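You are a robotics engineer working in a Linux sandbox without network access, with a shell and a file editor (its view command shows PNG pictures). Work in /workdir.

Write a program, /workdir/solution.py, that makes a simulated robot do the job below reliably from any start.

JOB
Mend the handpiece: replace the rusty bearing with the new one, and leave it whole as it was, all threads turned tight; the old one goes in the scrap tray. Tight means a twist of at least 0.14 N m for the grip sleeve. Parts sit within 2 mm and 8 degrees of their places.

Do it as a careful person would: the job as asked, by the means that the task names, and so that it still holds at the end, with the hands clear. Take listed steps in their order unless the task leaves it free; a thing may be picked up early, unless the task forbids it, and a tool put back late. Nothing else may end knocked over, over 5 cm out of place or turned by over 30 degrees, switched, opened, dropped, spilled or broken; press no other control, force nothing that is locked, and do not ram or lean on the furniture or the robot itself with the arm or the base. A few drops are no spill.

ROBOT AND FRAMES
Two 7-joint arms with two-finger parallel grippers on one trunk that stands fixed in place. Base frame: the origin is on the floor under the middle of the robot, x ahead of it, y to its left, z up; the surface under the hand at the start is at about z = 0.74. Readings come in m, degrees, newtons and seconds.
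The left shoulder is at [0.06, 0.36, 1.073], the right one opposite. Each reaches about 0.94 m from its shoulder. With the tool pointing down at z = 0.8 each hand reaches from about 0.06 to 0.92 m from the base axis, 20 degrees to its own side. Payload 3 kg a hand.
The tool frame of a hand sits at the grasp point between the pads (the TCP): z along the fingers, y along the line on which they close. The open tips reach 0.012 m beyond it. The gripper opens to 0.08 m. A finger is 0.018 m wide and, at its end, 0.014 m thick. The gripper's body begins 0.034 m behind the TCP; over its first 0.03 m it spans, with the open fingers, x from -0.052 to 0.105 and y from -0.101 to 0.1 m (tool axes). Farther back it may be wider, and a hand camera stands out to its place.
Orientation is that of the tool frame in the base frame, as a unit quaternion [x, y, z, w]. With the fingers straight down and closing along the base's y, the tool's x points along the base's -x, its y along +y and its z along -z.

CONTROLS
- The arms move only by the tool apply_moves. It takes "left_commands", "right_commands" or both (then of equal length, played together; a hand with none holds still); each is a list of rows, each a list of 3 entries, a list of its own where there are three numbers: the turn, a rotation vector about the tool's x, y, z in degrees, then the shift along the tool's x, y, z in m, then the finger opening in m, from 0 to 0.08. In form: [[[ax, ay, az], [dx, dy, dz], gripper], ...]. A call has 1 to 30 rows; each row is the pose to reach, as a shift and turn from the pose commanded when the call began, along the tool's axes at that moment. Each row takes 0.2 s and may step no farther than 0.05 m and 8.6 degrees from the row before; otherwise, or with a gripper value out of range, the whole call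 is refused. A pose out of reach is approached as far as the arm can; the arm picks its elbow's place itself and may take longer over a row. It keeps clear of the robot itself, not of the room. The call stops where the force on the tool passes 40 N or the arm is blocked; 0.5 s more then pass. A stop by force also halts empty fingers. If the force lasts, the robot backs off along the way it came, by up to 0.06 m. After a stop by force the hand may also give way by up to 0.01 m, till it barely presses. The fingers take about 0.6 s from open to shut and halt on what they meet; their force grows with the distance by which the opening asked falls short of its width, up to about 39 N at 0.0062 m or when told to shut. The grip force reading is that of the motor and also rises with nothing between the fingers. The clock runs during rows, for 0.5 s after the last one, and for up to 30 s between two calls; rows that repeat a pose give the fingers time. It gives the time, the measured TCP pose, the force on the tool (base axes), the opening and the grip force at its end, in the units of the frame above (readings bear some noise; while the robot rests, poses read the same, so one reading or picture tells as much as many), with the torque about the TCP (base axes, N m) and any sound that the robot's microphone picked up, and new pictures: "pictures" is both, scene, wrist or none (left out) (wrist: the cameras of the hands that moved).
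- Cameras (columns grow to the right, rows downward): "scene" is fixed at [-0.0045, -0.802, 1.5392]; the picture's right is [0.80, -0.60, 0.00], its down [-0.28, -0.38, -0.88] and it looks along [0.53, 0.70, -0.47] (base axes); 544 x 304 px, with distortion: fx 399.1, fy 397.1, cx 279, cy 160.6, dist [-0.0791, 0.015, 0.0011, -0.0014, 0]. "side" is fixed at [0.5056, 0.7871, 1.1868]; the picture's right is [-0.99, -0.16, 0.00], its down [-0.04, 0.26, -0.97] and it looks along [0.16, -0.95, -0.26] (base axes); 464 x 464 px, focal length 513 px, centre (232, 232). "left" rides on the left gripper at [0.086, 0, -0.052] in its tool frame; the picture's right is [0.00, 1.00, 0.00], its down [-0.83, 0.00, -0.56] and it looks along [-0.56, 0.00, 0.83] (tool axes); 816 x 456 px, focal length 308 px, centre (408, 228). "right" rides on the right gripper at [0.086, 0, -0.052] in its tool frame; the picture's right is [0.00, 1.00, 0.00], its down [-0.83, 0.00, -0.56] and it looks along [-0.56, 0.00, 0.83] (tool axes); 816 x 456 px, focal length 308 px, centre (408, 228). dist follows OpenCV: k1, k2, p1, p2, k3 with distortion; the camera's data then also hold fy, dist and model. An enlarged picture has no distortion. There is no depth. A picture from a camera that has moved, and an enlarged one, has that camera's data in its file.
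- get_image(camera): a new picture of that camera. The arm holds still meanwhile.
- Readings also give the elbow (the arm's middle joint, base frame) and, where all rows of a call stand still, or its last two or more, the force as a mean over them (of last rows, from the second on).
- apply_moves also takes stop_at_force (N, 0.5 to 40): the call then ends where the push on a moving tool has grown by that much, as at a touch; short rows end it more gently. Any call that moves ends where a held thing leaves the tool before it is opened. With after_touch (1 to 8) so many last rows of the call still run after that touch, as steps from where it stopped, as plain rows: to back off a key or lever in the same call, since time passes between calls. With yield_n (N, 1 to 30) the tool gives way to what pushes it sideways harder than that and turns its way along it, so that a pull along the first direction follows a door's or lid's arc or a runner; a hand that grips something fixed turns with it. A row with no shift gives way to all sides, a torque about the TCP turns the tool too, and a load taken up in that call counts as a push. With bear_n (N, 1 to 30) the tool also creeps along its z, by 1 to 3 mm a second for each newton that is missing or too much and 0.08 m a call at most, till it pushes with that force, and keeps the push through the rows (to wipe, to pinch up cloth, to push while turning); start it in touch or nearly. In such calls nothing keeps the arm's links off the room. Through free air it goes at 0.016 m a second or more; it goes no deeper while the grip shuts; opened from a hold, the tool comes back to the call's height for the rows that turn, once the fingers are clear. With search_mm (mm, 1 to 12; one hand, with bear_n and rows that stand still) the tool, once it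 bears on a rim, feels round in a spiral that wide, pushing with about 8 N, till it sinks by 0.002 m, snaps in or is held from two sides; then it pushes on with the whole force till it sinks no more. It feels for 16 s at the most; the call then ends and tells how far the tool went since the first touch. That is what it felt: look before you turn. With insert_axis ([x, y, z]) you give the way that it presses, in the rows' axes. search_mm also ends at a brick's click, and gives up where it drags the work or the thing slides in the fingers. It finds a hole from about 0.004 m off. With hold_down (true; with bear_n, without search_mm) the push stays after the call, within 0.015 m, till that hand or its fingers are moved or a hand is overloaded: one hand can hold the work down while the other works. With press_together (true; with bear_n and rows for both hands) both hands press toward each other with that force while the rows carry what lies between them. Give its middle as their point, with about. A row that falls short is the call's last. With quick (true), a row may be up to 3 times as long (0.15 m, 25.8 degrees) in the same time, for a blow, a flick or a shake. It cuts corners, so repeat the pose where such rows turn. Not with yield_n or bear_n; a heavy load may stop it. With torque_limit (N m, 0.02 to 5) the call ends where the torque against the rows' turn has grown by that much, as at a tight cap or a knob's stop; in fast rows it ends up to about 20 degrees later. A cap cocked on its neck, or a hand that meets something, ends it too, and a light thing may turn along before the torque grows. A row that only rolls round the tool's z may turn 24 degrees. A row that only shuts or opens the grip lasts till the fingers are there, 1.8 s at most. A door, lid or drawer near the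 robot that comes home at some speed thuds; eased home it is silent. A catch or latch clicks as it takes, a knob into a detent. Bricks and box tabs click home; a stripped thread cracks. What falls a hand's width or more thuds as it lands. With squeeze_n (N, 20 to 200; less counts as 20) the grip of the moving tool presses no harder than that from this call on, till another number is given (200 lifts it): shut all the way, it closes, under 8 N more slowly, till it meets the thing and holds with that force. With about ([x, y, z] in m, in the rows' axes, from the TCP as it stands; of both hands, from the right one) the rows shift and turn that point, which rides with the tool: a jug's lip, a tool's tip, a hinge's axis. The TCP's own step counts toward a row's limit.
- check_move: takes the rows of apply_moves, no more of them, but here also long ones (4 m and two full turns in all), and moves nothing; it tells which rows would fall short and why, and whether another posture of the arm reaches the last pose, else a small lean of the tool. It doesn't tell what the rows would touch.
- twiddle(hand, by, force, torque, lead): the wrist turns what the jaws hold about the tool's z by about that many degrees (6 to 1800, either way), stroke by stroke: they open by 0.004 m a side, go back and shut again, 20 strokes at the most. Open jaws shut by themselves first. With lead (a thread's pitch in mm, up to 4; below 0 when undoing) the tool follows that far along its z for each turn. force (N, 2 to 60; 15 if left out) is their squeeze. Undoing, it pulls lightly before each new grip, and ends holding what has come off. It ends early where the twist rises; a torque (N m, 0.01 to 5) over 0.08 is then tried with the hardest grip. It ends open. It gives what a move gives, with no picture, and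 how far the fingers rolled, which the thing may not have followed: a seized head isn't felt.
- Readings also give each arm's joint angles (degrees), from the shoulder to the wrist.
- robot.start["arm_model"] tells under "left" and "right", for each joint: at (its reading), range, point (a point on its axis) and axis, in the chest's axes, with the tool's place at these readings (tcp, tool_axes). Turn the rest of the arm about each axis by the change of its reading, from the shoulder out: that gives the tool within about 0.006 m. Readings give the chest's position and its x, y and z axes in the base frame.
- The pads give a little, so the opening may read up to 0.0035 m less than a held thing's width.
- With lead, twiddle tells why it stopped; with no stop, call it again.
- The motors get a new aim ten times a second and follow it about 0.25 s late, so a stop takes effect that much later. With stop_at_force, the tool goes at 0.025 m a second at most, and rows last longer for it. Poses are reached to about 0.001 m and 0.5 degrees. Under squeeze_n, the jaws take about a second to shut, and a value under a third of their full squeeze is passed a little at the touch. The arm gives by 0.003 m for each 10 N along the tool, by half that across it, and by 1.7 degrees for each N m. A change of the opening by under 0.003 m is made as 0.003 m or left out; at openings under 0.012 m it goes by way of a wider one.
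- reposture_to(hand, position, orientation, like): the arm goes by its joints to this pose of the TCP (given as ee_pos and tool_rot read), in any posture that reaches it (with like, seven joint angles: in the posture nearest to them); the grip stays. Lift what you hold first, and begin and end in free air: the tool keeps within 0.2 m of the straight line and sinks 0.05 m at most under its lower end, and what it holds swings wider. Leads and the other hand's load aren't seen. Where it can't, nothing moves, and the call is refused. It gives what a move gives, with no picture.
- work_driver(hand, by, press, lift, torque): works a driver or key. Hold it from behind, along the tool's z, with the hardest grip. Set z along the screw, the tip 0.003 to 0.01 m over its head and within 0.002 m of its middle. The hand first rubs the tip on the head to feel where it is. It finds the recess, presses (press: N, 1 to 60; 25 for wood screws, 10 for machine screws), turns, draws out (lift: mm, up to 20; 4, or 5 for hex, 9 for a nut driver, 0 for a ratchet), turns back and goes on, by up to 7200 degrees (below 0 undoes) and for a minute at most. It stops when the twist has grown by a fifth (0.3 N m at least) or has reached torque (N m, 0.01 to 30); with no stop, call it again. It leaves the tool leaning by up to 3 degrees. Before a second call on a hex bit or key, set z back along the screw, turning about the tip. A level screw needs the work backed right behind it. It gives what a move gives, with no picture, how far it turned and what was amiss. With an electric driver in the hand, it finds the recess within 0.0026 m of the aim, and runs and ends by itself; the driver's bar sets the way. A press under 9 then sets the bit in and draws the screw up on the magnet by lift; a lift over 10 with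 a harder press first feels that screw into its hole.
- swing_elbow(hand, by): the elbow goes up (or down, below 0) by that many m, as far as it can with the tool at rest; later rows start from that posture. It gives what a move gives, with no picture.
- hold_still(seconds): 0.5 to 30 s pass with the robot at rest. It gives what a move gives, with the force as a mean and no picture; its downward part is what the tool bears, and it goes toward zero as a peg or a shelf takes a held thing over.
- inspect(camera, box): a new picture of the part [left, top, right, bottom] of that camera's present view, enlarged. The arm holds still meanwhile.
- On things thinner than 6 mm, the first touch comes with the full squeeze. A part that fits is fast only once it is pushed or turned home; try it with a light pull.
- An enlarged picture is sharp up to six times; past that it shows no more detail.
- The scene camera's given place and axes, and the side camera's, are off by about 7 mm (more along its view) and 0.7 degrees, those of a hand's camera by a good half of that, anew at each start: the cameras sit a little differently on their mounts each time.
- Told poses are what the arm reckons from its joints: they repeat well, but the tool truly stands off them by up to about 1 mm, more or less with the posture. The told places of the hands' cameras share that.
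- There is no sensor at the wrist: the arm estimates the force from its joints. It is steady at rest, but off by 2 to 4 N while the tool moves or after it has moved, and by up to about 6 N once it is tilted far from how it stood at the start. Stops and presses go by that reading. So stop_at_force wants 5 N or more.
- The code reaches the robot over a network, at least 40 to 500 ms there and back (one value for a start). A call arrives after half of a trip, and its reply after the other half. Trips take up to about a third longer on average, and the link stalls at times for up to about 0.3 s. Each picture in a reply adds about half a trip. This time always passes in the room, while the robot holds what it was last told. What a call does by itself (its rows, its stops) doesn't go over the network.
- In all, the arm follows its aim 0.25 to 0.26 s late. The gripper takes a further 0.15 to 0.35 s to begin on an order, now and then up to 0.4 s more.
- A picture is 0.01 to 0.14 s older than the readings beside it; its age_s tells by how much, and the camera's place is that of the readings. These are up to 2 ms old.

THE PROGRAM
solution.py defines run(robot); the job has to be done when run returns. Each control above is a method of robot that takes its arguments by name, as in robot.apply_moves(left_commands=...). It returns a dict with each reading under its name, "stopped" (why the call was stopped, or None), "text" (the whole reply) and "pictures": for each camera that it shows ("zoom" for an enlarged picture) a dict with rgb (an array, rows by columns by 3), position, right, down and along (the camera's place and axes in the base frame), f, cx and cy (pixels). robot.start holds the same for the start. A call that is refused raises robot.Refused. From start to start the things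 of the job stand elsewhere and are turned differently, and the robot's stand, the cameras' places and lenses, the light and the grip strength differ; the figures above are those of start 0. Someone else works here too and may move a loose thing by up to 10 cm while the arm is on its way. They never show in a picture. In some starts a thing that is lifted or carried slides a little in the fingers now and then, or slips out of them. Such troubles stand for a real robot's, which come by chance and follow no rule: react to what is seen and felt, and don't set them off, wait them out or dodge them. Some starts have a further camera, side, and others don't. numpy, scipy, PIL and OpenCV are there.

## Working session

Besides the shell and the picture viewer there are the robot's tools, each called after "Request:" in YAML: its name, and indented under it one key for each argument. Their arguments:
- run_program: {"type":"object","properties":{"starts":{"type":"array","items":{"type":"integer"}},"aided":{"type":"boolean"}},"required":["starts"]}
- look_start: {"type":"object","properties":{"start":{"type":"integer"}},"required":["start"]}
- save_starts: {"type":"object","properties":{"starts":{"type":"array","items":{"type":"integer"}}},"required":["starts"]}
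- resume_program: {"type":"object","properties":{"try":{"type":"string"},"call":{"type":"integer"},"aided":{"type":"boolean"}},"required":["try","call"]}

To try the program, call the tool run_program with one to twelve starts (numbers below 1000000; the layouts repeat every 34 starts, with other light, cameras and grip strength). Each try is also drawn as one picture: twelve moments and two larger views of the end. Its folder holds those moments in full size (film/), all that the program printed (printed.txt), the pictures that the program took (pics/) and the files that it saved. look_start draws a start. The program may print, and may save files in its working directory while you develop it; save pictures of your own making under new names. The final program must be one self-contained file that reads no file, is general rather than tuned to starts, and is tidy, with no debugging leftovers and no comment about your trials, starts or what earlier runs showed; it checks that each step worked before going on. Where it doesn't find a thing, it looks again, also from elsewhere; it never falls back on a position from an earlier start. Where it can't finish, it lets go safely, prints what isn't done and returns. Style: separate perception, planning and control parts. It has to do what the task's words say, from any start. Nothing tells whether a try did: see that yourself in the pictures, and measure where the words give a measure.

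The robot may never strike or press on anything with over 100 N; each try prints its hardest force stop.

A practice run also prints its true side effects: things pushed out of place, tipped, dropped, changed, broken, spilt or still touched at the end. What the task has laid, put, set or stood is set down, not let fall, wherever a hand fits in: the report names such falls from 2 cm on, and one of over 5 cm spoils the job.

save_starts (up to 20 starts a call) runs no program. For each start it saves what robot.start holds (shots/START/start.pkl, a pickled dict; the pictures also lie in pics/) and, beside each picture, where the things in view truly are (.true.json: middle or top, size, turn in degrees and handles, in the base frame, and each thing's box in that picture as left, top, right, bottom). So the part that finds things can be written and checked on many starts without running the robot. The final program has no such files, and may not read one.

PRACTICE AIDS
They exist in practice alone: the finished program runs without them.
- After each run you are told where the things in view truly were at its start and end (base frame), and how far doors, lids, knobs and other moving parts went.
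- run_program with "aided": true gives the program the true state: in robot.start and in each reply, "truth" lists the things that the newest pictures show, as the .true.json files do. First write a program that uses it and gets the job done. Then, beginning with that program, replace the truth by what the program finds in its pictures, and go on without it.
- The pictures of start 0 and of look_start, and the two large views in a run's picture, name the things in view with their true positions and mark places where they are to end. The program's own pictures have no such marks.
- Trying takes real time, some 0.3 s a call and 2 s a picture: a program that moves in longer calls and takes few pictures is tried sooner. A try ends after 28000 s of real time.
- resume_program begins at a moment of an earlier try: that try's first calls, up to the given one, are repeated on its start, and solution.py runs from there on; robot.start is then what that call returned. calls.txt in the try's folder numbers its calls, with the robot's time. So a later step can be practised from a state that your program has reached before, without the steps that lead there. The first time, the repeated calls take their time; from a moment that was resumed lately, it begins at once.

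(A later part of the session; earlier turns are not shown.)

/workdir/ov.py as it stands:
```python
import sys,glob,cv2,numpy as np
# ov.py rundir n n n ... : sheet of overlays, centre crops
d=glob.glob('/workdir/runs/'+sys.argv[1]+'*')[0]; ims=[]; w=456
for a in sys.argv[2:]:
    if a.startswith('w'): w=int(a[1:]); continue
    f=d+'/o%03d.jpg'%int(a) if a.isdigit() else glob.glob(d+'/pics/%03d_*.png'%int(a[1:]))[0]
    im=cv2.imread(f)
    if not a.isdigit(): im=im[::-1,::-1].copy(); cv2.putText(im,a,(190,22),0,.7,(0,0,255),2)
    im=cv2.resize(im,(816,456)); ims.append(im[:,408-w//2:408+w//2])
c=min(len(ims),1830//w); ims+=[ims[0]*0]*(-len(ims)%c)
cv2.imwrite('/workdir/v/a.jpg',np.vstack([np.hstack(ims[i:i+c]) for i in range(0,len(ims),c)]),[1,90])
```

```bash
cd /workdir && cut -c1-210 runs/033_start0/printed.txt | head -150
```

```text
   0.0 c0    fit o001 wire sup 0.91 seen 1.00 at [0.5174 0.2387 1.1434] lean 180.0 
   0.0 c0    fit o002 wire sup 0.92 seen 1.00 at [ 0.6495 -0.2217  1.1651] lean 180.0 
   0.0 c0 > survey 
   5.6 c2  > look_around 
  28.6 c17      fit o003 nose cone sup 0.95 seen 1.00 at [0.6909 0.0694 0.863 ] lean 0.0 err [ 0.9 -0.6 -0.5] tilt 0
  33.5 c20      fit o004 nose cone sup 0.96 seen 1.00 at [0.6907 0.0703 0.863 ] lean 0.0 err [ 0.7  0.3 -0.5] tilt 0
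  38.5 c23      fit o005 nose cone sup 0.95 seen 1.00 at [0.6899 0.07   0.863 ] lean 0.0 err [-0.1 -0.  -0.5] tilt 0
  38.5 c23    find_axis  [0.6902 0.0698 0.    ] left mount [0.0029 0.0002 0.0006] 0.91
  38.5 c24  > search new bearing
  38.5 c24      strays o006 ['[0.694 0.127] 20x3', '[0.678 0.127] 6x3', '[0.732 0.028] 18x2', '[0.731 0.122] 6x5', '[ 0.598 -0.033] 16x16', '[ 0.771 -0.116] 17x3', '[ 0.765 -0.143] 15x4', '[ 0.947 -0.182] 119x2
  44.0 c27       fit o007 rusty bearing sup 0.42 seen 1.00 at [0.695  0.1208 0.7486] lean 91.1 err [ 97.6 156.3   5.5] tilt 0
  44.0 c27       fit o008 rusty bearing sup 0.18 seen 1.00 at [0.684  0.1194 0.74  ] lean 0.0 err [ 86.  151.4   0.5] tilt 0
  49.0 c30       fit o009 rusty bearing sup 0.49 seen 1.00 at [0.6955 0.1193 0.7486] lean 91.7 err [ 98.  154.7   5.5] tilt 0
  49.0 c30     identify new bearing True at [0.6935 0.1268 0.74  ]
  49.0 c30 > lay_aside bur
  49.0 c30  > take_off bur
  54.4 c34      fit o010 bur sup 0.71 seen 1.00 at [0.6897 0.0701 0.8672] lean 0.7 err [-0.2 -0.2 -0.4] tilt 0
  58.8 c38     grip bur left p [0.69   0.0698 0.9102] lag -0.3 w 0.0049 q7 -0 tilt 0
  61.7 c39     ! ['heard: pop']
  62.8 c41       fit o011 bur sup 0.81 seen 0.72 at [0.6906 0.0698 0.8991] lean 0.1 err [ 0.6 -0.2 -0.5] tilt 1
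  62.8 c41     check_hold  foot [-0.  -0.1 43.3] tilt 0.1 w 0.0048
  62.8 c41  > stow_bur 
  70.0 c47       fit o012 bur sup 0.87 seen 0.73 at [0.7691 0.2707 0.7788] lean 0.2 err [ 0.2 -0.3 -0.8] tilt 1
  70.0 c47     check_hold  foot [-0.  -0.  44.7] tilt 0.0 w 0.0048
  70.0 c48      fit o013 wire sup 0.88 seen 1.00 at [0.7698 0.2699 0.74  ] lean 0.0 
  88.2 c62     feel_down  True to 0.8007 p [0.7701 0.2698 0.8008] lag 0.1 w 0.0049
  92.6 c66     feel_down  True to 0.7897 p [0.7701 0.2699 0.7894] lag 0.7 w 0.0049
  97.1 c70      fit o014 bur sup 0.78 seen 1.00 at [0.7689 0.2705 0.745 ] lean 1.1 err [-0.5  0.3  0.4] tilt 1
  97.1 c70 > lay_aside nose cone
  97.1 c70  > take_off nose cone
 104.6 c74      fit o015 nose cone sup 0.94 seen 1.00 at [0.6901 0.0698 0.8627] lean 0.4 err [ 0.2 -0.2 -0.8] tilt 0
 109.9 c77     grip nose cone left p [0.6899 0.0699 0.8772] lag 0.2 w 0.0216 q7 6 tilt 0
 112.8 c78     ! ['heard: pop']
 113.9 c80       fit o016 nose cone sup 0.88 seen 0.72 at [0.6904 0.07   0.8911] lean 0.2 err [ 0.4 -0.  -0.4] tilt 0
 113.9 c80     check_hold  foot [ 0.  -0.1 14.1] tilt -0.0 w 0.0216
 113.9 c80  > set_down 
 113.9 c81     choose_landing  az 145 tilt -0 p [0.584  0.057  0.7541]
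 119.3 c84       fit o017 nose cone sup 0.96 seen 0.72 at [0.5841 0.0569 0.8266] lean 0.2 err [ 0.1 -0.1  0.1] tilt 0
 119.3 c84     check_hold  foot [ 0.1 -0.  14.1] tilt -0.2 w 0.0216
 119.3 c85      strays o018 ['[0.644 0.08 ] 6x2', '[0.644 0.1  ] 6x2', '[0.644 0.11 ] 6x2', '[ 0.598 -0.032] 26x21', '[0.664 0.125] 45x9']
 119.3 c86     choose_landing  az 165 tilt -0 p [0.584  0.057  0.7541]
 125.1 c89       fit o019 nose cone sup 0.97 seen 0.70 at [0.5841 0.0569 0.8265] lean 0.1 err [ 0.1 -0.1  0. ] tilt 0
 125.1 c89     check_hold  foot [ 0.1 -0.  14.1] tilt -0.1 w 0.0216
 125.1 c90      strays o020 ['[0.643 0.082] 6x3', '[0.642 0.112] 14x5', '[ 0.599 -0.031] 25x22', '[0.665 0.127] 41x7']
 132.2 c95     feel_down  False to 0.7526 p [0.5843 0.0572 0.754 ] lag 2.0 w 0.0216
 136.7 c99      fit o021 nose cone sup 0.91 seen 1.00 at [0.5844 0.0572 0.74  ] lean 0.0 err [-0.6  0.2  0.5] tilt 0
 136.7 c99 > lay_aside grip sleeve
 136.7 c99  > take_off grip sleeve
 143.4 c103      fit o022 grip sleeve sup 0.73 seen 1.00 at [0.6897 0.0699 0.8148] lean 0.2 err [-0.2 -0.2 -0.2] tilt 0
 147.7 c105     grip grip sleeve left p [0.6905 0.0694 0.8507] lag 0.2 w 0.0241 q7 5 tilt 0
 221.1 c106     ! ['fingers rolled: -841.0']
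 252.8 c107     ! ['fingers rolled: -360.0', 'stopped: it has come off its thread and is still held']
 257.6 c110       fit o023 grip sleeve sup 0.59 seen 0.86 at [0.6902 0.0707 0.8911] lean 1.6 err [ 0.9  0.4 -0.9] tilt 1
 257.6 c111       fit o024 grip sleeve sup 0.74 seen 0.86 at [0.6895 0.0698 0.8915] lean 1.0 err [ 0.5 -0.7 -0.5] tilt 1
 257.6 c111     check_hold  foot [ 1.   0.2 36.1] tilt -0.1 w 0.0239
 257.6 c111  > set_down 
 257.6 c112     choose_landing  az 149 tilt -0 p [0.5697 0.1164 0.7761]
 265.6 c115       fit o025 grip sleeve sup 0.75 seen 0.86 at [0.569  0.1163 0.832 ] lean 0.6 err [-0.  0.  0.] tilt 1
 265.6 c115     check_hold  foot [ 1.1 -0.1 36.2] tilt -0.3 w 0.0239
 265.6 c116      strays o026 ['[0.666 0.128] 40x6']
 272.9 c121     feel_down  False to 0.7747 p [0.5701 0.1165 0.7763] lag 2.0 w 0.0239
 277.4 c125      fit o027 grip sleeve sup 0.67 seen 1.00 at [0.5696 0.1175 0.74  ] lean 0.0 err [-0.4  0.5  0. ] tilt 0
 277.4 c125 > lay_aside front bearing
 277.4 c125  > take_off front bearing
 284.4 c129      fit o028 front bearing sup 0.74 seen 1.00 at [0.6905 0.0698 0.8542] lean 0.8 err [ 0.5 -0.3 -0.8] tilt 0
 288.4 c131     grip front bearing left p [0.6903 0.0697 0.8682] lag 0.2 w 0.0129 q7 -0 tilt 0
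 315.3 c135     wring  p [0.6902 0.0702 0.8977] lag -0.3 w 0.0128
 316.2 c137       fit o029 front bearing sup 0.83 seen 0.73 at [0.691  0.0701 0.8899] lean 0.2 err [ 1.  -0.9 -1. ] tilt 0
 316.2 c137     check_hold  foot [ 0.  -0.1 15. ] tilt -0.1 w 0.0128
 316.2 c137  > set_down 
 316.2 c138     choose_landing  az 48 tilt -0 p [0.764 0.147 0.755]
 323.5 c141       fit o030 front bearing sup 0.81 seen 0.73 at [0.7639 0.1471 0.8041] lean 0.2 err [-0.1 -0.9 -0.9] tilt 0
 323.5 c141     check_hold  foot [ 0.  -0.1 15. ] tilt -0.1 w 0.0128
 323.5 c142      strays o031 ['[0.736 0.104] 47x6', '[0.772 0.232] 21x5', '[0.738 0.029] 28x9']
 323.5 c143     choose_landing  az 99 tilt -0 p [0.6891 0.177  0.755 ]
 330.0 c146       fit o032 front bearing sup 0.81 seen 0.74 at [0.689  0.1771 0.8047] lean 0.3 err [ 0.  -0.9 -1.2] tilt 0
 330.0 c146     check_hold  foot [ 0.  -0.1 15. ] tilt -0.1 w 0.0128
 330.0 c147      strays o033 ['[0.678 0.129] 15x2', '[0.659 0.13 ] 14x3', '[0.728 0.126] 22x9', '[0.598 0.216] 41x32', '[0.588 0.198] 11x7', '[0.738 0.268] 18x8', '[0.59  0.131] 16x10', '[0.602 0.071] 14x7']
 330.0 c148     choose_landing  az 101 tilt -0 p [ 0.6441 -0.033   0.755 ]
 336.9 c151       fit o034 front bearing sup 0.81 seen 0.74 at [ 0.6437 -0.0331  0.8051] lean 0.0 err [ 0.7 -1.1 -0.9] tilt 0
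 336.9 c151     check_hold  foot [ 0.  -0.1 15. ] tilt -0.2 w 0.0128
 336.9 c152      strays o035 ['[ 0.6   -0.032] 26x20', '[0.691 0.014] 36x2', '[0.641 0.051] 20x13', '[ 0.727 -0.066] 23x7', '[0.724 0.014] 8x2', '[0.734 0.022] 17x4', '[ 0.744 -0.07 ] 8x5', '[ 0.774 -0.085] 6x3
 345.0 c158     feel_down  False to 0.7535 p [ 0.6442 -0.0333  0.7543] lag 2.8 w 0.0128
 349.0 c162      fit o036 front bearing sup 0.83 seen 1.00 at [ 0.6442 -0.0318  0.74  ] lean 0.0 err [0.2 0.2 0. ] tilt 0
 349.0 c162 > lay_aside spring
 349.0 c162  > take_off spring
 356.5 c166      fit o037 spring sup 0.72 seen 1.00 at [0.6906 0.0694 0.8432] lean 0.0 err [ 0.6 -0.6 -1.9] tilt 0
 361.8 c169     grip spring left p [0.69   0.0699 0.8585] lag 0.0 w 0.0104 q7 0 tilt 0
 366.1 c172       fit o038 spring sup 0.85 seen 0.79 at [0.6904 0.07   0.8915] lean 0.5 err [ 0.4 -0.1 -0.5] tilt 0
 366.1 c172     check_hold  foot [ 0.  -0.1 13.7] tilt -0.3 w 0.0104
 366.1 c172  > set_down 
 366.1 c173     choose_landing  az 48 tilt -0 p [0.7641 0.147  0.7535]
 373.7 c176       fit o039 spring sup 0.76 seen 0.78 at [0.7647 0.1469 0.8097] lean 0.6 err [ 0.6 -0.2 -0.3] tilt 0
 373.7 c176     check_hold  foot [ 0.1 -0.1 13.7] tilt -0.6 w 0.0104
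 373.7 c177      strays o040 ['[0.736 0.101] 53x6', '[0.772 0.233] 18x3', '[0.792 0.236] 6x4', '[0.738 0.032] 36x10']
 373.7 c178     choose_landing  az 88 tilt -1 p [0.6591 0.1771 0.7535]
 380.2 c181       fit o041 spring sup 0.83 seen 0.77 at [0.6596 0.1765 0.8099] lean 0.5 err [ 0.6 -0.5 -0.1] tilt 1
 380.2 c181     check_hold  foot [ 0.1 -0.1 13.7] tilt -0.9 w 0.0104
 380.2 c182      strays o042 ['[0.657 0.13 ] 12x3', '[0.678 0.13 ] 16x3', '[0.707 0.13 ] 8x3', '[0.72  0.129] 6x2', '[0.59  0.219] 41x21', '[0.588 0.131] 14x7', '[0.734 0.108] 45x7', '[0.735 0.081] 7x4']
 380.2 c183     choose_landing  az 151 tilt -1 p [0.674  0.2072 0.7535]
 388.3 c186       fit o043 spring sup 0.86 seen 0.79 at [0.675  0.207  0.8102] lean 0.1 err [ 0.9  0.  -0.8] tilt 1
 388.3 c186     check_hold  foot [ 0.1 -0.1 13.7] tilt -0.9 w 0.0104
 388.3 c187      strays o044 ['[0.667 0.129] 39x4', '[0.71 0.13] 16x3', '[0.742 0.094] 23x12', '[0.802 0.132] 15x15']
 395.6 c192     feel_down  False to 0.7520 p [0.674  0.2073 0.7533] lag 1.7 w 0.0104
 399.6 c196      fit o045 spring sup 0.81 seen 1.00 at [0.6735 0.2075 0.74  ] lean 0.0 err [-0.5  0.5 -0.1] tilt 0
 399.6 c196 > lay_aside spacer
 399.6 c196  > take_off spacer
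 406.3 c200      fit o046 spacer sup 0.73 seen 1.00 at [0.6905 0.0698 0.8322] lean 0.3 err [ 0.5 -0.2 -0.8] tilt 0
 410.2 c202     grip spacer left p [0.6906 0.0694 0.8499] lag 0.4 w 0.0104 q7 3 tilt 0
 414.8 c205       fit o047 spacer sup 0.50 seen 0.60 at [0.6908 0.0698 0.8904] lean 0.4 err [ 1.8 -0.2 -1.6] tilt 0
 414.8 c206       fit o048 spacer sup 0.95 seen 0.59 at [0.6886 0.0709 0.8924] lean 0.3 err [-1.4  0.9  0.4] tilt 0
 414.8 c206     check_hold  foot [ 2.6  0.  15.6] tilt 0.2 w 0.0104
 414.8 c206  > set_down 
 414.8 c207     choose_landing  az 199 tilt 0 p [0.7515 0.1628 0.7556]
 418.6 c208     ! ['heard: thud, thud', 'stopped in row 8 (left hand): the held thing left the tool; the commanded pose is now the measured one']
 418.6 c208   TROUBLE in set_down : the left hand was stopped: stopped in row 8 (left hand): the held thing left the tool; the commanded pose is now the measured one
 418.6 c208 > recover spacer
 418.6 c208  > release 
 422.2 c211  > find spacer
 422.2 c211   > search spacer
 425.9 c214       strays o049 ['[0.732 0.123] 8x4', '[0.842 0.172] 26x20', '[0.647 0.119] 11x3', '[0.647 0.108] 6x2', '[0.638 0.119] 43x7', '[0.647 0.09 ] 6x2', '[0.749 0.305] 7x4', '[0.652 0.013] 10x4']
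 431.2 c217        fit o050 spacer sup 0.51 seen 1.00 at [0.7214 0.1191 0.7461] lean 90.6 err [-110.6  -51.9    0. ] tilt 90
 431.2 c217        fit o051 spacer sup 0.34 seen 1.00 at [0.7275 0.1205 0.74  ] lean 0.0 err [-110.5  -50.5    0. ] tilt 90
 436.2 c220        fit o052 spacer sup 0.63 seen 1.00 at [0.719  0.1194 0.746 ] lean 89.7 err [-113.   -51.6   -0. ] tilt 90
 436.2 c220      identify spacer True at [0.7319 0.1228 0.74  ]
 436.2 c220 > lay_aside spacer
 436.2 c220 > scrap rusty bearing
 436.2 c220  > take_off rusty bearing
 442.3 c224      fit o053 rusty bearing sup 0.75 seen 1.00 at [0.6898 0.0699 0.826 ] lean 0.8 err [-0.2 -0.1  0.5] tilt 0
 451.5 c228     grip rusty bearing left p [0.6903 0.0701 0.8388] lag -0.1 w 0.0160 q7 50 tilt 34
 468.0 c231     wring  p [0.6904 0.0698 0.8587] lag -2.2 w 0.0160
 477.2 c236      fit o054 rusty bearing sup 0.78 seen 1.00 at [0.6905 0.0694 0.8443] lean 0.6 err [ 0.5 -0.6 -1.2] tilt 0
 481.2 c238     grip rusty bearing left p [0.6899 0.0694 0.8581] lag 0.2 w 0.0151 q7 4 tilt 0
 517.5 c244     wring  p [0.6903 0.0695 0.8981] lag -0.5 w 0.0148
 518.4 c246       fit o055 rusty bearing sup 0.90 seen 0.71 at [0.6906 0.0698 0.892 ] lean 0.5 err [ 0.7 -0.2 -0.5] tilt 0
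 518.4 c246     check_hold  foot [ 0.  -0.  13.3] tilt -0.4 w 0.0148
 518.4 c246  > lay_in_tray 
 522.6 c250     choose_landing  az -12 tilt 8 p [ 0.7021 -0.1246  0.7584]
 532.0 c253       fit o056 rusty bearing sup 0.93 seen 0.73 at [ 0.7051 -0.1247  0.8053] lean 8.6 err [ 0.6  0.4 -0.2] tilt 8
 532.0 c253     check_hold  foot [ 0.1 -0.  15.3] tilt -0.4 w 0.0147
 538.7 c258     feel_down  False to 0.7588 p [ 0.7022 -0.1243  0.76  ] lag 1.8 w 0.0147
 542.8 c262      fit o057 rusty bearing sup 0.89 seen 1.00 at [ 0.7038 -0.1242  0.744 ] lean 0.0 err [ 0.8 -0.2  0.5] tilt 0
 542.8 c262 > fit new bearing
 542.8 c262  > pick_up new bearing
 542.8 c262     choose_grasp new bearing None
 542.8 c262   TROUBLE in pick_up : the new bearing cannot be got at
 542.8 c262 > recover new bearing
 542.8 c262  > release 
 546.1 c263  > find new bearing
 546.1 c263   > search new bearing
```

```bash
cd /workdir && python3 ov.py 033_start0 w816 6 18 31 33 47 48
```

```text
(no output)
```

View /workdir/v/a.jpg

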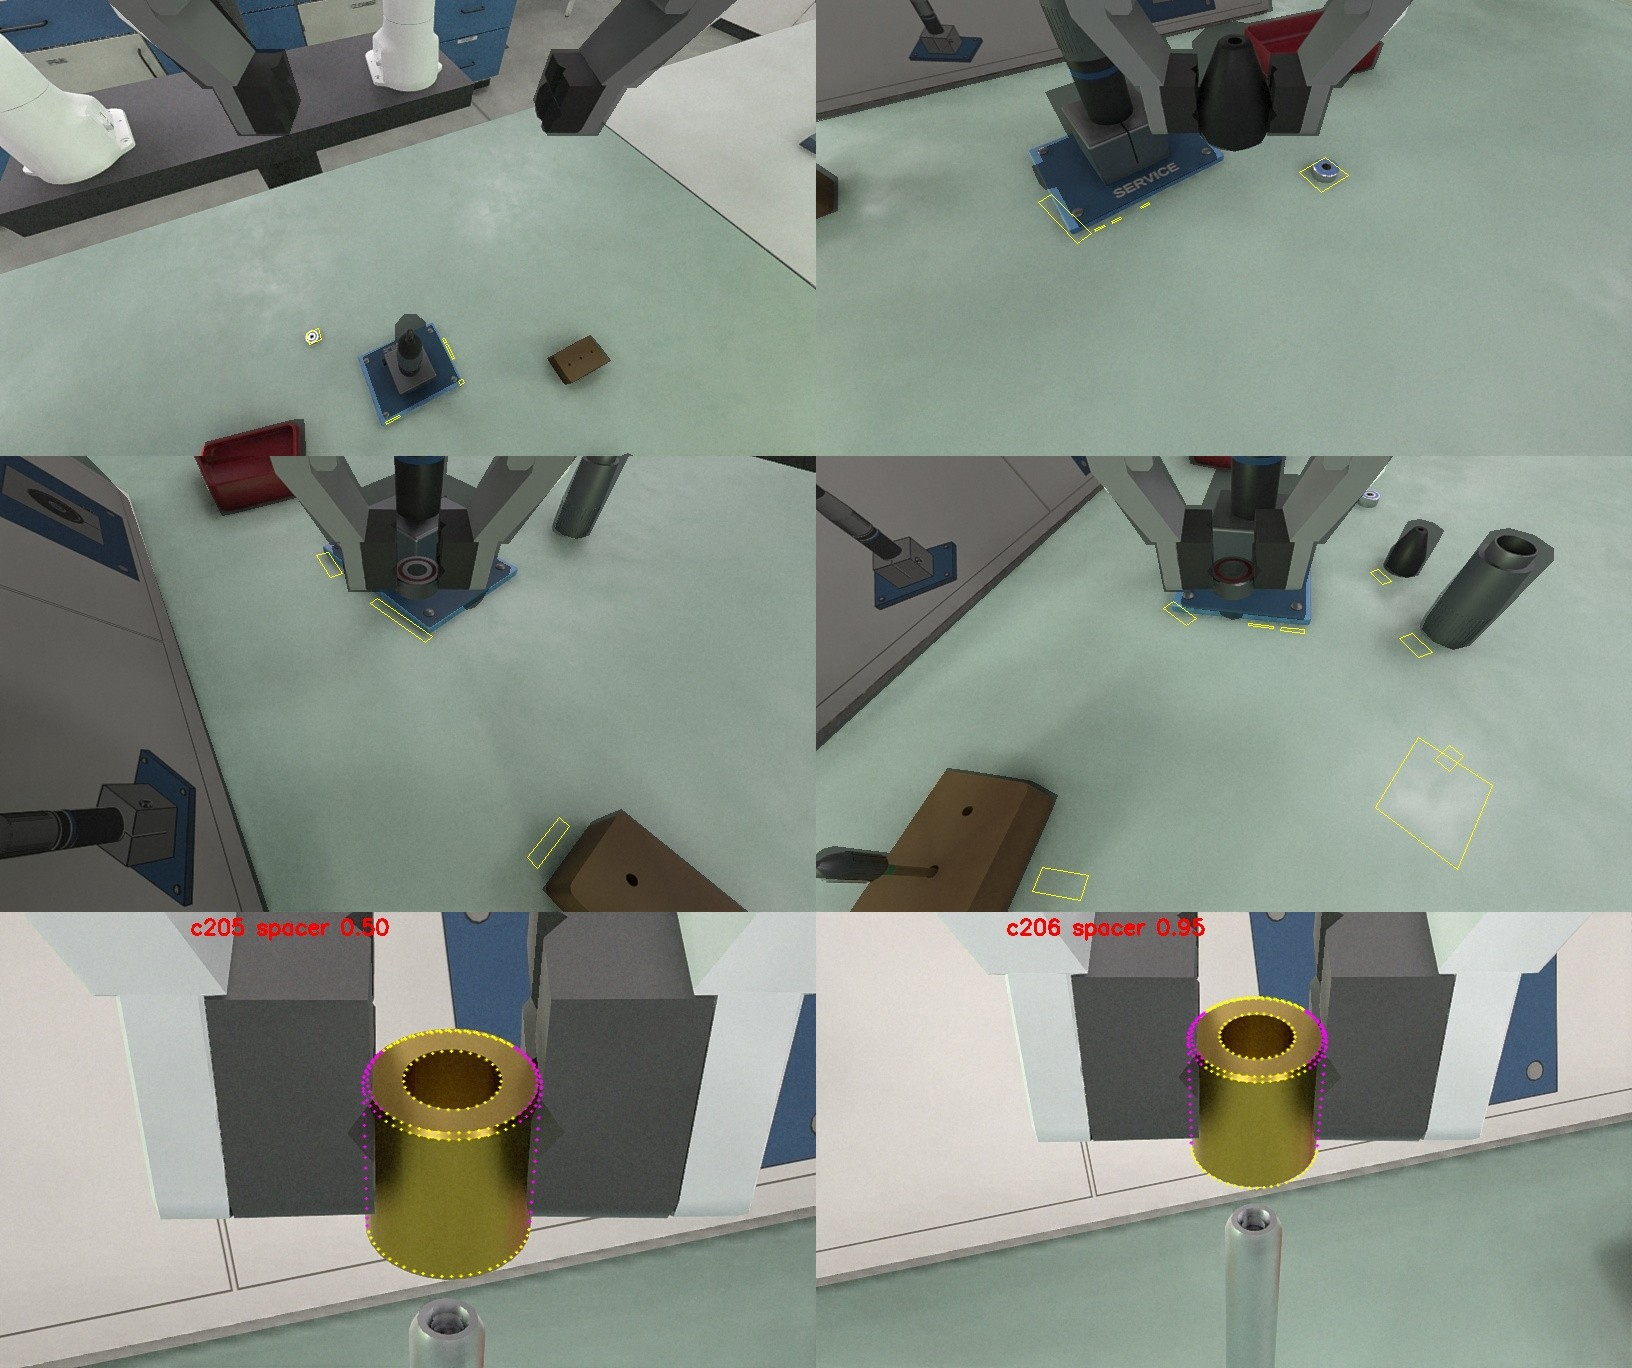

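```bash
cd /workdir && for s in 1 16 22; do echo "== $s"; grep -n "check_hold\|TROUBLE\|!\|check:\|> lay_aside\|> scrap\|is_home\|grip " runs/033_start$s/printed.txt | cut -c1-190 | head -75; done
```

```text
== 1
18:  49.7 c33 > lay_aside bur
21:  58.7 c41     grip bur right p [ 0.6611 -0.0703  0.9107] lag 0.2 w 0.0051 q7 10 tilt 0
22:  61.5 c42     ! ['heard: pop']
24:  62.5 c44     check_hold  foot [ 0.  -0.5 43.4] tilt -0.1 w 0.0051
27:  69.2 c50     check_hold  foot [ 0.1 -0.4 43.4] tilt -0.2 w 0.0051
32:  90.9 c71 > lay_aside nose cone
35: 101.1 c77     grip nose cone right p [ 0.6605 -0.0706  0.8771] lag 0.1 w 0.0217 q7 5 tilt 0
36: 103.9 c78     ! ['heard: pop']
38: 104.9 c80     check_hold  foot [-0.  -0.  13.9] tilt 0.2 w 0.0217
42: 111.7 c84     check_hold  foot [-0.   0.  13.9] tilt 0.2 w 0.0217
46: 121.4 c89     check_hold  foot [-0.   0.  13.9] tilt 0.3 w 0.0217
50: 128.1 c94     check_hold  foot [-0.   0.  13.9] tilt 0.2 w 0.0217
54: 138.6 c104 > lay_aside grip sleeve
55: 138.6 c104  > take_off grip sleeve
56: 146.7 c108      fit o026 grip sleeve sup 0.75 seen 1.00 at [ 0.6603 -0.0703  0.8155] lean 0.1 err [ 0.3 -0.3  0.5] tilt 0
57: 151.8 c111     grip grip sleeve right p [ 0.661  -0.0703  0.8502] lag -0.2 w 0.0243 q7 5 tilt 0
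58: 219.4 c112     ! ['fingers rolled: -940.0']
59: 237.5 c113     ! ['fingers rolled: -180.0', 'stopped: it has come off its thread and is still held']
60: 242.3 c116       fit o027 grip sleeve sup 0.62 seen 0.87 at [ 0.6599 -0.0708  0.8928] lean 1.0 err [ 1.3 -0.6 -1.2] tilt 1
61: 242.3 c116     check_hold  foot [-0.   0.1 35. ] tilt 0.1 w 0.0241
63: 242.3 c117      check: right hand would fall short: row 4, 5, 6 (row 4: joint 7 at its end (1 is at the shoulder); short by 0.013 m and 142.0 degrees; an
64: 242.3 c118      check: right hand would fall short: row 4, 5, 6 (row 4: joint 7 at its end (1 is at the shoulder); short by 0.015 m and 151.0 degrees; an
65: 242.3 c119      check: right hand would fall short: row 4, 5, 6 (row 4: joint 7 at its end (1 is at the shoulder); short by 0.016 m and 149.0 degrees; an
66: 242.3 c120      check: right hand would fall short: row 4, 5 (row 4: joint 7 at its end (1 is at the shoulder); short by 0.018 m and 119.0 degrees; anoth
68: 248.9 c124       fit o028 grip sleeve sup 0.66 seen 0.87 at [ 0.5236 -0.0841  0.8331] lean 1.1 err [1.2 0.7 0.1] tilt 1
69: 248.9 c124     check_hold  foot [ 0.2 -0.3 35.2] tilt -0.4 w 0.0241
72: 260.7 c135      fit o030 grip sleeve sup 0.73 seen 1.00 at [ 0.5233 -0.085   0.74  ] lean 0.0 err [1.3 0.  0. ] tilt 0
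73: 260.7 c135 > lay_aside front bearing
76: 273.4 c141     grip front bearing right p [ 0.6613 -0.0705  0.8681] lag 0.1 w 0.0129 q7 9 tilt 0
79: 300.6 c147     check_hold  foot [ 0.  -0.  13.8] tilt -0.3 w 0.0129
83: 306.5 c151     check_hold  foot [ 0.  -0.  13.8] tilt -0.3 w 0.0129
87: 316.4 c161 > lay_aside spring
90: 326.9 c167     grip spring right p [ 0.6611 -0.0704  0.8586] lag 0.0 w 0.0104 q7 9 tilt 0
92: 331.1 c170     check_hold  foot [ 0.1 -0.  14.5] tilt -0.5 w 0.0104
96: 339.7 c174     check_hold  foot [ 0.1  0.  14.7] tilt -0.6 w 0.0104
100: 349.9 c184 > lay_aside spacer
103: 363.4 c190     grip spacer right p [ 0.6611 -0.0702  0.8495] lag 0.0 w 0.0104 q7 10 tilt 0
105: 367.8 c193     check_hold  foot [ 0.  -0.1 17.4] tilt -0.0 w 0.0104
109: 373.4 c197     check_hold  foot [ 0.  -0.  17.4] tilt 0.1 w 0.0104
113: 381.6 c202     check_hold  foot [ 0.1 -0.1 17.4] tilt 0.1 w 0.0104
117: 393.0 c213 > scrap rusty bearing
120: 406.6 c221     grip rusty bearing right p [ 0.661  -0.0702  0.8387] lag -0.2 w 0.0154 q7 13 tilt 34
123: 440.6 c236     grip rusty bearing right p [ 0.6606 -0.0706  0.8595] lag 0.1 w 0.0154 q7 10 tilt 0
126: 472.4 c243     check_hold  foot [ 0.  -0.  14.8] tilt -0.4 w 0.0148
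130: 483.1 c250     check_hold  foot [ 0.   0.  14.8] tilt -0.3 w 0.0148
136: 493.7 c260   TROUBLE in pick_up : the new bearing cannot be got at
149: 507.6 c270   TROUBLE in pick_up : the new bearing cannot be got at
168: 538.4 c287   TROUBLE in pick_up : the new bearing cannot be got at
181: 549.1 c296   TROUBLE in pick_up : the new bearing cannot be got at
203: 582.8 c322     grip new bearing right p [ 0.5729 -0.1075  0.7537] lag 0.2 w 0.0156 q7 50 tilt 0
205: 584.0 c324     check_hold  foot [ 0.  -0.  13.7] tilt -0.2 w 0.0156
207: 587.0 c326    check_hold  foot [ 0.  -0.  13.7] tilt -0.2 w 0.0156
214: 647.8 c341    is_home new bearing False off 13.9
215: 651.7 c343    grip new bearing right p [ 0.6613 -0.0706  0.8531] lag -0.1 w 0.0148 q7 13 tilt 0
219: 661.1 c348    is_home new bearing False off 12.0
220: 666.2 c351    grip new bearing right p [ 0.6608 -0.0707  0.8517] lag 0.2 w 0.0148 q7 13 tilt 0
224: 675.0 c356    is_home new bearing False off 10.5
225: 679.2 c358    grip new bearing right p [ 0.6614 -0.0704  0.8501] lag -0.0 w 0.0148 q7 13 tilt 0
229: 688.0 c363    is_home new bearing False off 9.8
231: 691.8 c365     grip new bearing right p [ 0.6606 -0.0707  0.8491] lag -0.3 w 0.0148 q7 13 tilt 0
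234: 732.2 c373     check_hold  foot [ 0. -0. 14.] tilt -0.1 w 0.0148
235: 732.2 c373  TROUBLE in fit : the new bearing does not go home
238: 733.6 c375    check_hold  foot [ 0. -0. 14.] tilt -0.1 w 0.0148
241: 734.8 c377    check_hold  foot [ 0. -0. 14.] tilt -0.1 w 0.0148
248: 800.8 c393    is_home new bearing False off 12.6
249: 805.8 c396    grip new bearing right p [ 0.6612 -0.0707  0.8525] lag 0.3 w 0.0148 q7 13 tilt 0
253: 814.4 c401    is_home new bearing False off 11.1
254: 818.2 c403    grip new bearing right p [ 0.6609 -0.0705  0.8508] lag 0.2 w 0.0148 q7 12 tilt 0
258: 827.3 c408    is_home new bearing False off 9.8
259: 831.1 c410    grip new bearing right p [ 0.6611 -0.0705  0.849 ] lag -0.2 w 0.0148 q7 13 tilt 0
263: 840.2 c415    is_home new bearing False off 10.5
265: 844.0 c417     grip new bearing right p [ 0.661  -0.0704  0.8501] lag 0.2 w 0.0148 q7 13 tilt 0
268: 884.4 c425     check_hold  foot [ 0. -0. 15.] tilt -0.2 w 0.0148
269: 884.4 c425  TROUBLE in fit : the new bearing does not go home
272: 885.8 c427    check_hold  foot [ 0. -0. 15.] tilt -0.2 w 0.0148
== 16
40: 123.0 c66 > lay_aside bur
43: 133.8 c74     grip bur left p [0.6903 0.0698 0.9103] lag -0.2 w 0.0049 q7 -1 tilt 0
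44: 136.6 c75     ! ['heard: pop']
46: 137.6 c77     check_hold  foot [-0.2 -0.1 42.8] tilt 0.4 w 0.0049
49: 144.4 c83     check_hold  foot [-0.2 -0.1 42.8] tilt 0.6 w 0.0049
54: 165.5 c103 > lay_aside nose cone
57: 178.9 c111     grip nose cone left p [0.6904 0.0696 0.8771] lag 0.1 w 0.0218 q7 4 tilt 0
58: 181.7 c112     ! ['heard: pop']
60: 182.8 c114     check_hold  foot [-0.   0.  14.2] tilt 0.2 w 0.0217
64: 187.5 c118     check_hold  foot [ 0.   0.  14.1] tilt 0.1 w 0.0217
68: 199.5 c129 > lay_aside grip sleeve
69: 199.5 c129  > take_off grip sleeve
70: 205.8 c133      fit o038 grip sleeve sup 0.71 seen 1.00 at [0.6903 0.0695 0.8148] lean 0.3 err [ 0.3 -0.4 -0.2] tilt 0
71: 209.7 c135     grip grip sleeve left p [0.69   0.0697 0.8502] lag -0.1 w 0.0242 q7 4 tilt 0
72: 281.4 c136     ! ['fingers rolled: -841.0']
73: 312.4 c137     ! ['fingers rolled: -360.0', 'stopped: it has come off its thread and is still held']
74: 317.2 c140       fit o039 grip sleeve sup 0.74 seen 0.75 at [0.6898 0.0702 0.8917] lean 0.8 err [-0.1 -0.1 -0.3] tilt 1
75: 317.2 c140     check_hold  foot [-0.3  0.1 35.7] tilt 0.7 w 0.0241
78: 324.8 c144       fit o040 grip sleeve sup 0.70 seen 0.76 at [0.5417 0.0251 0.8324] lean 0.5 err [ 0.7 -0.2 -0.6] tilt 0
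79: 324.8 c144     check_hold  foot [-0.2  0.2 35.8] tilt 0.4 w 0.0241
82: 336.8 c155      fit o042 grip sleeve sup 0.67 seen 1.00 at [0.5414 0.0255 0.74  ] lean 0.0 err [ 0.4  0.5 -0. ] tilt 0
83: 336.8 c155 > lay_aside front bearing
86: 347.3 c161     grip front bearing left p [0.69   0.0697 0.868 ] lag -0.0 w 0.0130 q7 0 tilt 0
89: 375.1 c167     check_hold  foot [-0.  -0.  13.1] tilt 0.4 w 0.0130
93: 380.1 c171     check_hold  foot [-0.  -0.  13.1] tilt 0.4 w 0.0130
97: 390.5 c181 > lay_aside spring
100: 400.4 c187     grip spring left p [0.6906 0.0697 0.8585] lag 0.0 w 0.0105 q7 0 tilt 0
102: 404.7 c190     check_hold  foot [ 0.  -0.1 13.8] tilt -0.1 w 0.0105
106: 411.9 c194     check_hold  foot [ 0.  -0.1 13.8] tilt -0.4 w 0.0105
110: 422.5 c204 > lay_aside spacer
113: 434.7 c210     grip spacer left p [0.6903 0.0696 0.8496] lag 0.1 w 0.0105 q7 -0 tilt 0
115: 439.2 c213     check_hold  foot [-0.  0. 17.] tilt 0.4 w 0.0105
119: 444.0 c217     check_hold  foot [ 0.  0. 17.] tilt 0.2 w 0.0105
123: 454.1 c227 > scrap rusty bearing
126: 469.5 c235     grip rusty bearing left p [0.6905 0.0703 0.839 ] lag 0.0 w 0.0161 q7 48 tilt 34
129: 498.5 c245     grip rusty bearing left p [0.6905 0.0695 0.8559] lag -0.1 w 0.0150 q7 0 tilt 0
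132: 535.1 c253     check_hold  foot [ 0.  -0.  13.7] tilt 0.3 w 0.0150
136: 548.0 c260     check_hold  foot [ 0.  -0.  13.7] tilt 0.4 w 0.0150
142: 559.0 c270   TROUBLE in pick_up : the new bearing cannot be got at
165: 592.8 c291   TROUBLE in pick_up : the new bearing cannot be got at
188: 622.7 c313   TROUBLE in pick_up : the new bearing cannot be got at
201: 633.8 c322   TROUBLE in pick_up : the new bearing cannot be got at
214: 646.5 c331   TROUBLE in pick_up : the new bearing cannot be got at
227: 657.5 c340   TROUBLE in pick_up : the new bearing cannot be got at
240: 667.7 c349   TROUBLE in pick_up : the new bearing cannot be got at
253: 678.6 c358   TROUBLE in pick_up : the new bearing cannot be got at
255:Not done: fit the new bearing; fit the spacer; fit the spring; fit the front bearing; fit the grip sleeve; fit the nose cone; fit the bur; see that the rusty bearing is in the scrap tray
257: 682.1 c360   ! ['left hand out of reach, approached as far as the arm can: row 7 (row 7: the arm is stretched; short by 0.02 m and 0.0 degrees)']
258: 682.9 c361   ! ['left hand out of reach, approached as far as the arm can: row 1 (row 1: the arm is stretched; short by 0.022 m and 0.0 degrees)']
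== 22
42: 123.0 c64 > lay_aside bur
45: 135.3 c73     grip bur left p [0.7908 0.1691 0.9106] lag 0.1 w 0.0053 q7 -1 tilt 8
46: 138.2 c74     ! ['heard: pop']
48: 139.4 c76     check_hold  foot [-6.1  0.1 43.1] tilt 8.2 w 0.0053
51: 151.2 c83     check_hold  foot [-6.5  0.1 42.8] tilt 9.2 w 0.0053
56: 170.4 c100 > lay_aside nose cone
59: 184.0 c106     grip nose cone left p [0.7903 0.1692 0.8767] lag -0.1 w 0.0217 q7 4 tilt 0
60: 186.9 c107     ! ['heard: pop']
62: 188.0 c109     check_hold  foot [-0.1  0.  13.2] tilt 0.3 w 0.0217
66: 193.4 c113     check_hold  foot [-0.1  0.  13.2] tilt 0.4 w 0.0217
70: 205.4 c123 > lay_aside grip sleeve
71: 205.4 c123  > take_off grip sleeve
72: 212.3 c127      fit o039 grip sleeve sup 0.75 seen 1.00 at [0.7902 0.1696 0.8159] lean 0.2 err [ 0.1 -0.4  0.9] tilt 0
73: 216.8 c129     grip grip sleeve left p [0.7909 0.169  0.8504] lag -0.0 w 0.0248 q7 5 tilt 0
74: 288.7 c130     ! ['fingers rolled: -831.0']
75: 319.9 c131     ! ['fingers rolled: -360.0', 'stopped: it has come off its thread and is still held']
76: 324.9 c134       fit o040 grip sleeve sup 0.68 seen 0.87 at [0.7896 0.1696 0.8915] lean 1.0 err [-0.2 -0.   0.5] tilt 1
77: 324.9 c134     check_hold  foot [ 0.2  0.2 35.4] tilt -0.4 w 0.0241
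80: 332.3 c138       fit o041 grip sleeve sup 0.66 seen 0.87 at [0.6893 0.1964 0.8329] lean 0.5 err [ 0.  -0.5 -0.1] tilt 1
81: 332.3 c138     check_hold  foot [ 0.  -0.  35.3] tilt -0.1 w 0.0241
84: 344.4 c148      fit o043 grip sleeve sup 0.73 seen 1.00 at [0.6897 0.1971 0.74  ] lean 0.0 err [ 0.7 -0.9 -0. ] tilt 0
85: 344.4 c148 > lay_aside front bearing
88: 359.1 c157     grip front bearing left p [0.7907 0.1694 0.8675] lag -0.6 w 0.0133 q7 1 tilt 0
91: 386.9 c163     check_hold  foot [-0.   0.  12.7] tilt 0.2 w 0.0129
95: 392.9 c167     check_hold  foot [-0.   0.  12.7] tilt 0.1 w 0.0129
99: 401.5 c172     check_hold  foot [-0.   0.  12.7] tilt 0.1 w 0.0129
103: 412.8 c182 > lay_aside spring
106: 424.3 c188     grip spring left p [0.7905 0.1691 0.8586] lag 0.0 w 0.0109 q7 1 tilt 0
108: 428.9 c191     check_hold  foot [ 0.  -0.1 13.5] tilt 0.0 w 0.0105
112: 435.0 c195     check_hold  foot [ 0.1 -0.1 13.6] tilt -0.4 w 0.0105
116: 442.1 c200     check_hold  foot [ 0.1 -0.1 13.6] tilt -0.6 w 0.0105
120: 451.8 c205     check_hold  foot [ 0.1 -0.1 13.6] tilt -0.6 w 0.0105
124: 463.4 c215 > lay_aside spacer
127: 475.9 c221     grip spacer left p [0.7905 0.1695 0.8495] lag -0.1 w 0.0109 q7 1 tilt 0
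129: 480.6 c224     check_hold  foot [ 0.  -0.  16.4] tilt 0.2 w 0.0109
133: 486.6 c228     check_hold  foot [ 0.  -0.  16.4] tilt 0.1 w 0.0105
137: 498.0 c238 > scrap rusty bearing
140: 516.4 c246     grip rusty bearing left p [0.7907 0.1697 0.8393] lag 0.3 w 0.0150 q7 -70 tilt 34
143: 547.7 c256     grip rusty bearing left p [0.7907 0.1695 0.8594] lag 0.3 w 0.0154 q7 0 tilt 0
146: 585.0 c264     check_hold  foot [ 0.   0.  13.7] tilt -0.2 w 0.0150
150: 598.7 c271     check_hold  foot [ 0.   0.  13.7] tilt -0.1 w 0.0150
156: 609.8 c280   TROUBLE in pick_up : the new bearing cannot be got at
169: 625.4 c290   TROUBLE in pick_up : the new bearing cannot be got at
182: 638.9 c300   TROUBLE in pick_up : the new bearing cannot be got at
195: 651.5 c309   TROUBLE in pick_up : the new bearing cannot be got at
208: 663.2 c318   TROUBLE in pick_up : the new bearing cannot be got at
221: 677.9 c328   TROUBLE in pick_up : the new bearing cannot be got at
237: 696.0 c341   TROUBLE in pick_up : the new bearing cannot be got at
256: 725.0 c357   TROUBLE in pick_up : the new bearing cannot be got at
258:Not done: fit the new bearing; fit the spacer; fit the spring; fit the front bearing; fit the grip sleeve; fit the nose cone; fit the bur; see that the rusty bearing is in the scrap tray
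260: 728.7 c359   ! ['left hand out of reach, approached as far as the arm can: row 7 (row 7: the arm is stretched; short by 0.021 m and 0.0 degrees)']
261: 729.7 c360   ! ['left hand out of reach, approached as far as the arm can: row 1 (row 1: the arm is stretched; short by 0.023 m and 0.0 degrees)']
```

```bash
cd /workdir && python3 ov.py 033_start22 w456 97 99 101 102 && cp v/a.jpg v/b.jpg && python3 ov.py 033_start0 w456 7 9 50 52 && python3 -c "
import cv2,numpy as np
cv2.imwrite('/workdir/v/a.jpg',np.vstack([cv2.imread('/workdir/v/b.jpg'),cv2.imread('/workdir/v/a.jpg')]))"; sed -n 1,42p runs/033_start22/printed.txt | cut -c1-250
```

```text
   0.0 c0    fit o001 wire sup 0.91 seen 1.00 at [0.4597 0.2789 1.1545] lean 179.9 
   0.0 c0    fit o002 wire sup 0.95 seen 1.00 at [ 0.5726 -0.089   1.1661] lean 179.9 
   0.0 c0 > survey 
   6.0 c2  > look_around 
  30.1 c17      fit o003 nose cone sup 0.97 seen 1.00 at [0.7901 0.1694 0.863 ] lean 0.0 err [ 0.1 -0.6 -0.5] tilt 0
  35.3 c20      fit o004 nose cone sup 0.97 seen 1.00 at [0.7904 0.1692 0.863 ] lean 0.0 err [ 0.4 -0.8 -0.5] tilt 0
  40.4 c23      fit o005 nose cone sup 0.94 seen 1.00 at [0.7907 0.1692 0.863 ] lean 0.0 err [ 0.7 -0.8 -0.5] tilt 0
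  40.4 c23    find_axis  [0.7906 0.1693 0.    ] left mount [0.0017 0.0027 0.0002] 0.91
  40.4 c24  > search new bearing
  40.4 c24      strays o006 ['[0.795 0.113] 15x2', '[0.775 0.113] 6x2', '[0.804 0.226] 9x2', '[0.834 0.121] 15x4', '[0.748 0.126] 8x2', '[0.755 0.114] 19x6', '[0.832 0.221] 8x4', '[0.837 0.066] 18x18', '[ 0.803 -0.066] 69x5']
  46.8 c27       fit o007 rusty bearing sup 0.42 seen 1.00 at [0.7981 0.118  0.7485] lean 89.6 err [-34.3  46.6   5.5] tilt 0
  46.8 c27       fit o008 rusty bearing sup 0.19 seen 1.00 at [0.7931 0.1222 0.74  ] lean 0.0 err [-39.9  54.2   0.5] tilt 0
  46.8 c27     identify new bearing False at [0.7948 0.113  0.74  ]
  50.4 c30       fit o009 rusty bearing sup 0.38 seen 1.00 at [0.7808 0.1179 0.7485] lean 90.5 err [-52.7  46.4   5.5] tilt 0
  50.4 c30       fit o010 rusty bearing sup 0.19 seen 1.00 at [0.7688 0.1206 0.74  ] lean 0.0 err [-64.2  52.6   0.5] tilt 0
  50.4 c30     identify new bearing False at [0.7752 0.113  0.74  ]
  58.7 c33       fit o011 rusty bearing sup 0.42 seen 1.00 at [0.81   0.2196 0.7486] lean 91.1 err [-23.5 155.    5.5] tilt 0
  58.7 c33       fit o012 rusty bearing sup 0.23 seen 1.00 at [0.8125 0.219  0.74  ] lean 0.0 err [-20.5 151.    0.5] tilt 0
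  58.7 c33     identify new bearing False at [0.8037 0.2255 0.74  ]
  64.8 c36       fit o013 rusty bearing sup 0.67 seen 1.00 at [0.843  0.1283 0.7484] lean 87.6 err [ 6.5 60.4  5.5] tilt 0
  64.8 c36       fit o014 rusty bearing sup 0.35 seen 1.00 at [0.8284 0.1216 0.74  ] lean 0.0 err [-4.6 53.6  0.5] tilt 0
  64.8 c36     identify new bearing False at [0.8342 0.121  0.74  ]
  75.8 c40       fit o015 rusty bearing sup 0.46 seen 1.00 at [0.7407 0.1343 0.7484] lean 88.8 err [-88.8  66.1   5.5] tilt 0
  75.8 c40       fit o016 rusty bearing sup 0.30 seen 1.00 at [0.7543 0.1212 0.74  ] lean 0.0 err [-78.7  53.2   0.5] tilt 0
  81.2 c43       fit o017 rusty bearing sup 0.37 seen 1.00 at [0.7402 0.1356 0.7484] lean 88.6 err [-89.3  67.5   5.5] tilt 0
  81.2 c43     identify new bearing False at [0.7475 0.1265 0.74  ]
  86.3 c46       fit o018 rusty bearing sup 0.58 seen 1.00 at [0.7553 0.1202 0.7486] lean 92.2 err [-81.2  52.1   5.5] tilt 0
  86.3 c46       fit o019 rusty bearing sup 0.33 seen 1.00 at [0.7548 0.1205 0.74  ] lean 0.0 err [-78.2  52.5   0.5] tilt 0
  91.5 c49       fit o020 rusty bearing sup 0.42 seen 1.00 at [0.7542 0.1231 0.7487] lean 92.9 err [-82.3  55.    5.5] tilt 0
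  91.5 c49     identify new bearing False at [0.7552 0.1144 0.74  ]
  99.7 c52      strays o021 ['[0.785 0.226] 10x2', '[0.834 0.123] 20x5', '[0.812 0.226] 20x2', '[0.772 0.226] 8x2', '[0.831 0.224] 9x4', '[0.829 0.071] 17x7', '[0.925 0.253] 51x8', '[0.708 0.316] 12x3', '[0.693 0.316] 12x5']
 105.7 c55       fit o022 rusty bearing sup 0.42 seen 1.00 at [0.7854 0.2191 0.7486] lean 92.1 err [-48.1 154.6   5.5] tilt 0
 105.7 c55       fit o023 rusty bearing sup 0.18 seen 1.00 at [0.7885 0.2176 0.74  ] lean 0.0 err [-44.5 149.6   0.5] tilt 0
 105.7 c55     identify new bearing False at [0.785  0.2255 0.74  ]
 112.3 c58       fit o024 rusty bearing sup 0.65 seen 1.00 at [0.843  0.1351 0.7483] lean 87.5 err [ 6.5 67.2  5.5] tilt 0
 112.3 c58       fit o025 rusty bearing sup 0.37 seen 1.00 at [0.8278 0.1212 0.74  ] lean 0.0 err [-5.2 53.2  0.5] tilt 0
 112.3 c58     identify new bearing False at [0.834  0.1231 0.74  ]
 118.2 c61       fit o026 rusty bearing sup 0.45 seen 1.00 at [0.8236 0.2187 0.7486] lean 91.1 err [ -8.9 154.2   5.5] tilt 0
 118.2 c61       fit o027 rusty bearing sup 0.36 seen 1.00 at [0.8279 0.2169 0.74  ] lean 0.0 err [ -5.1 148.9   0.5] tilt 0
 123.0 c64       fit o028 rusty bearing sup 0.45 seen 1.00 at [0.8221 0.2187 0.7486] lean 92.2 err [-10.6 154.2   5.5] tilt 0
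 123.0 c64     identify new bearing True at [0.812  0.2255 0.74  ]
 123.0 c64 > lay_aside bur
```

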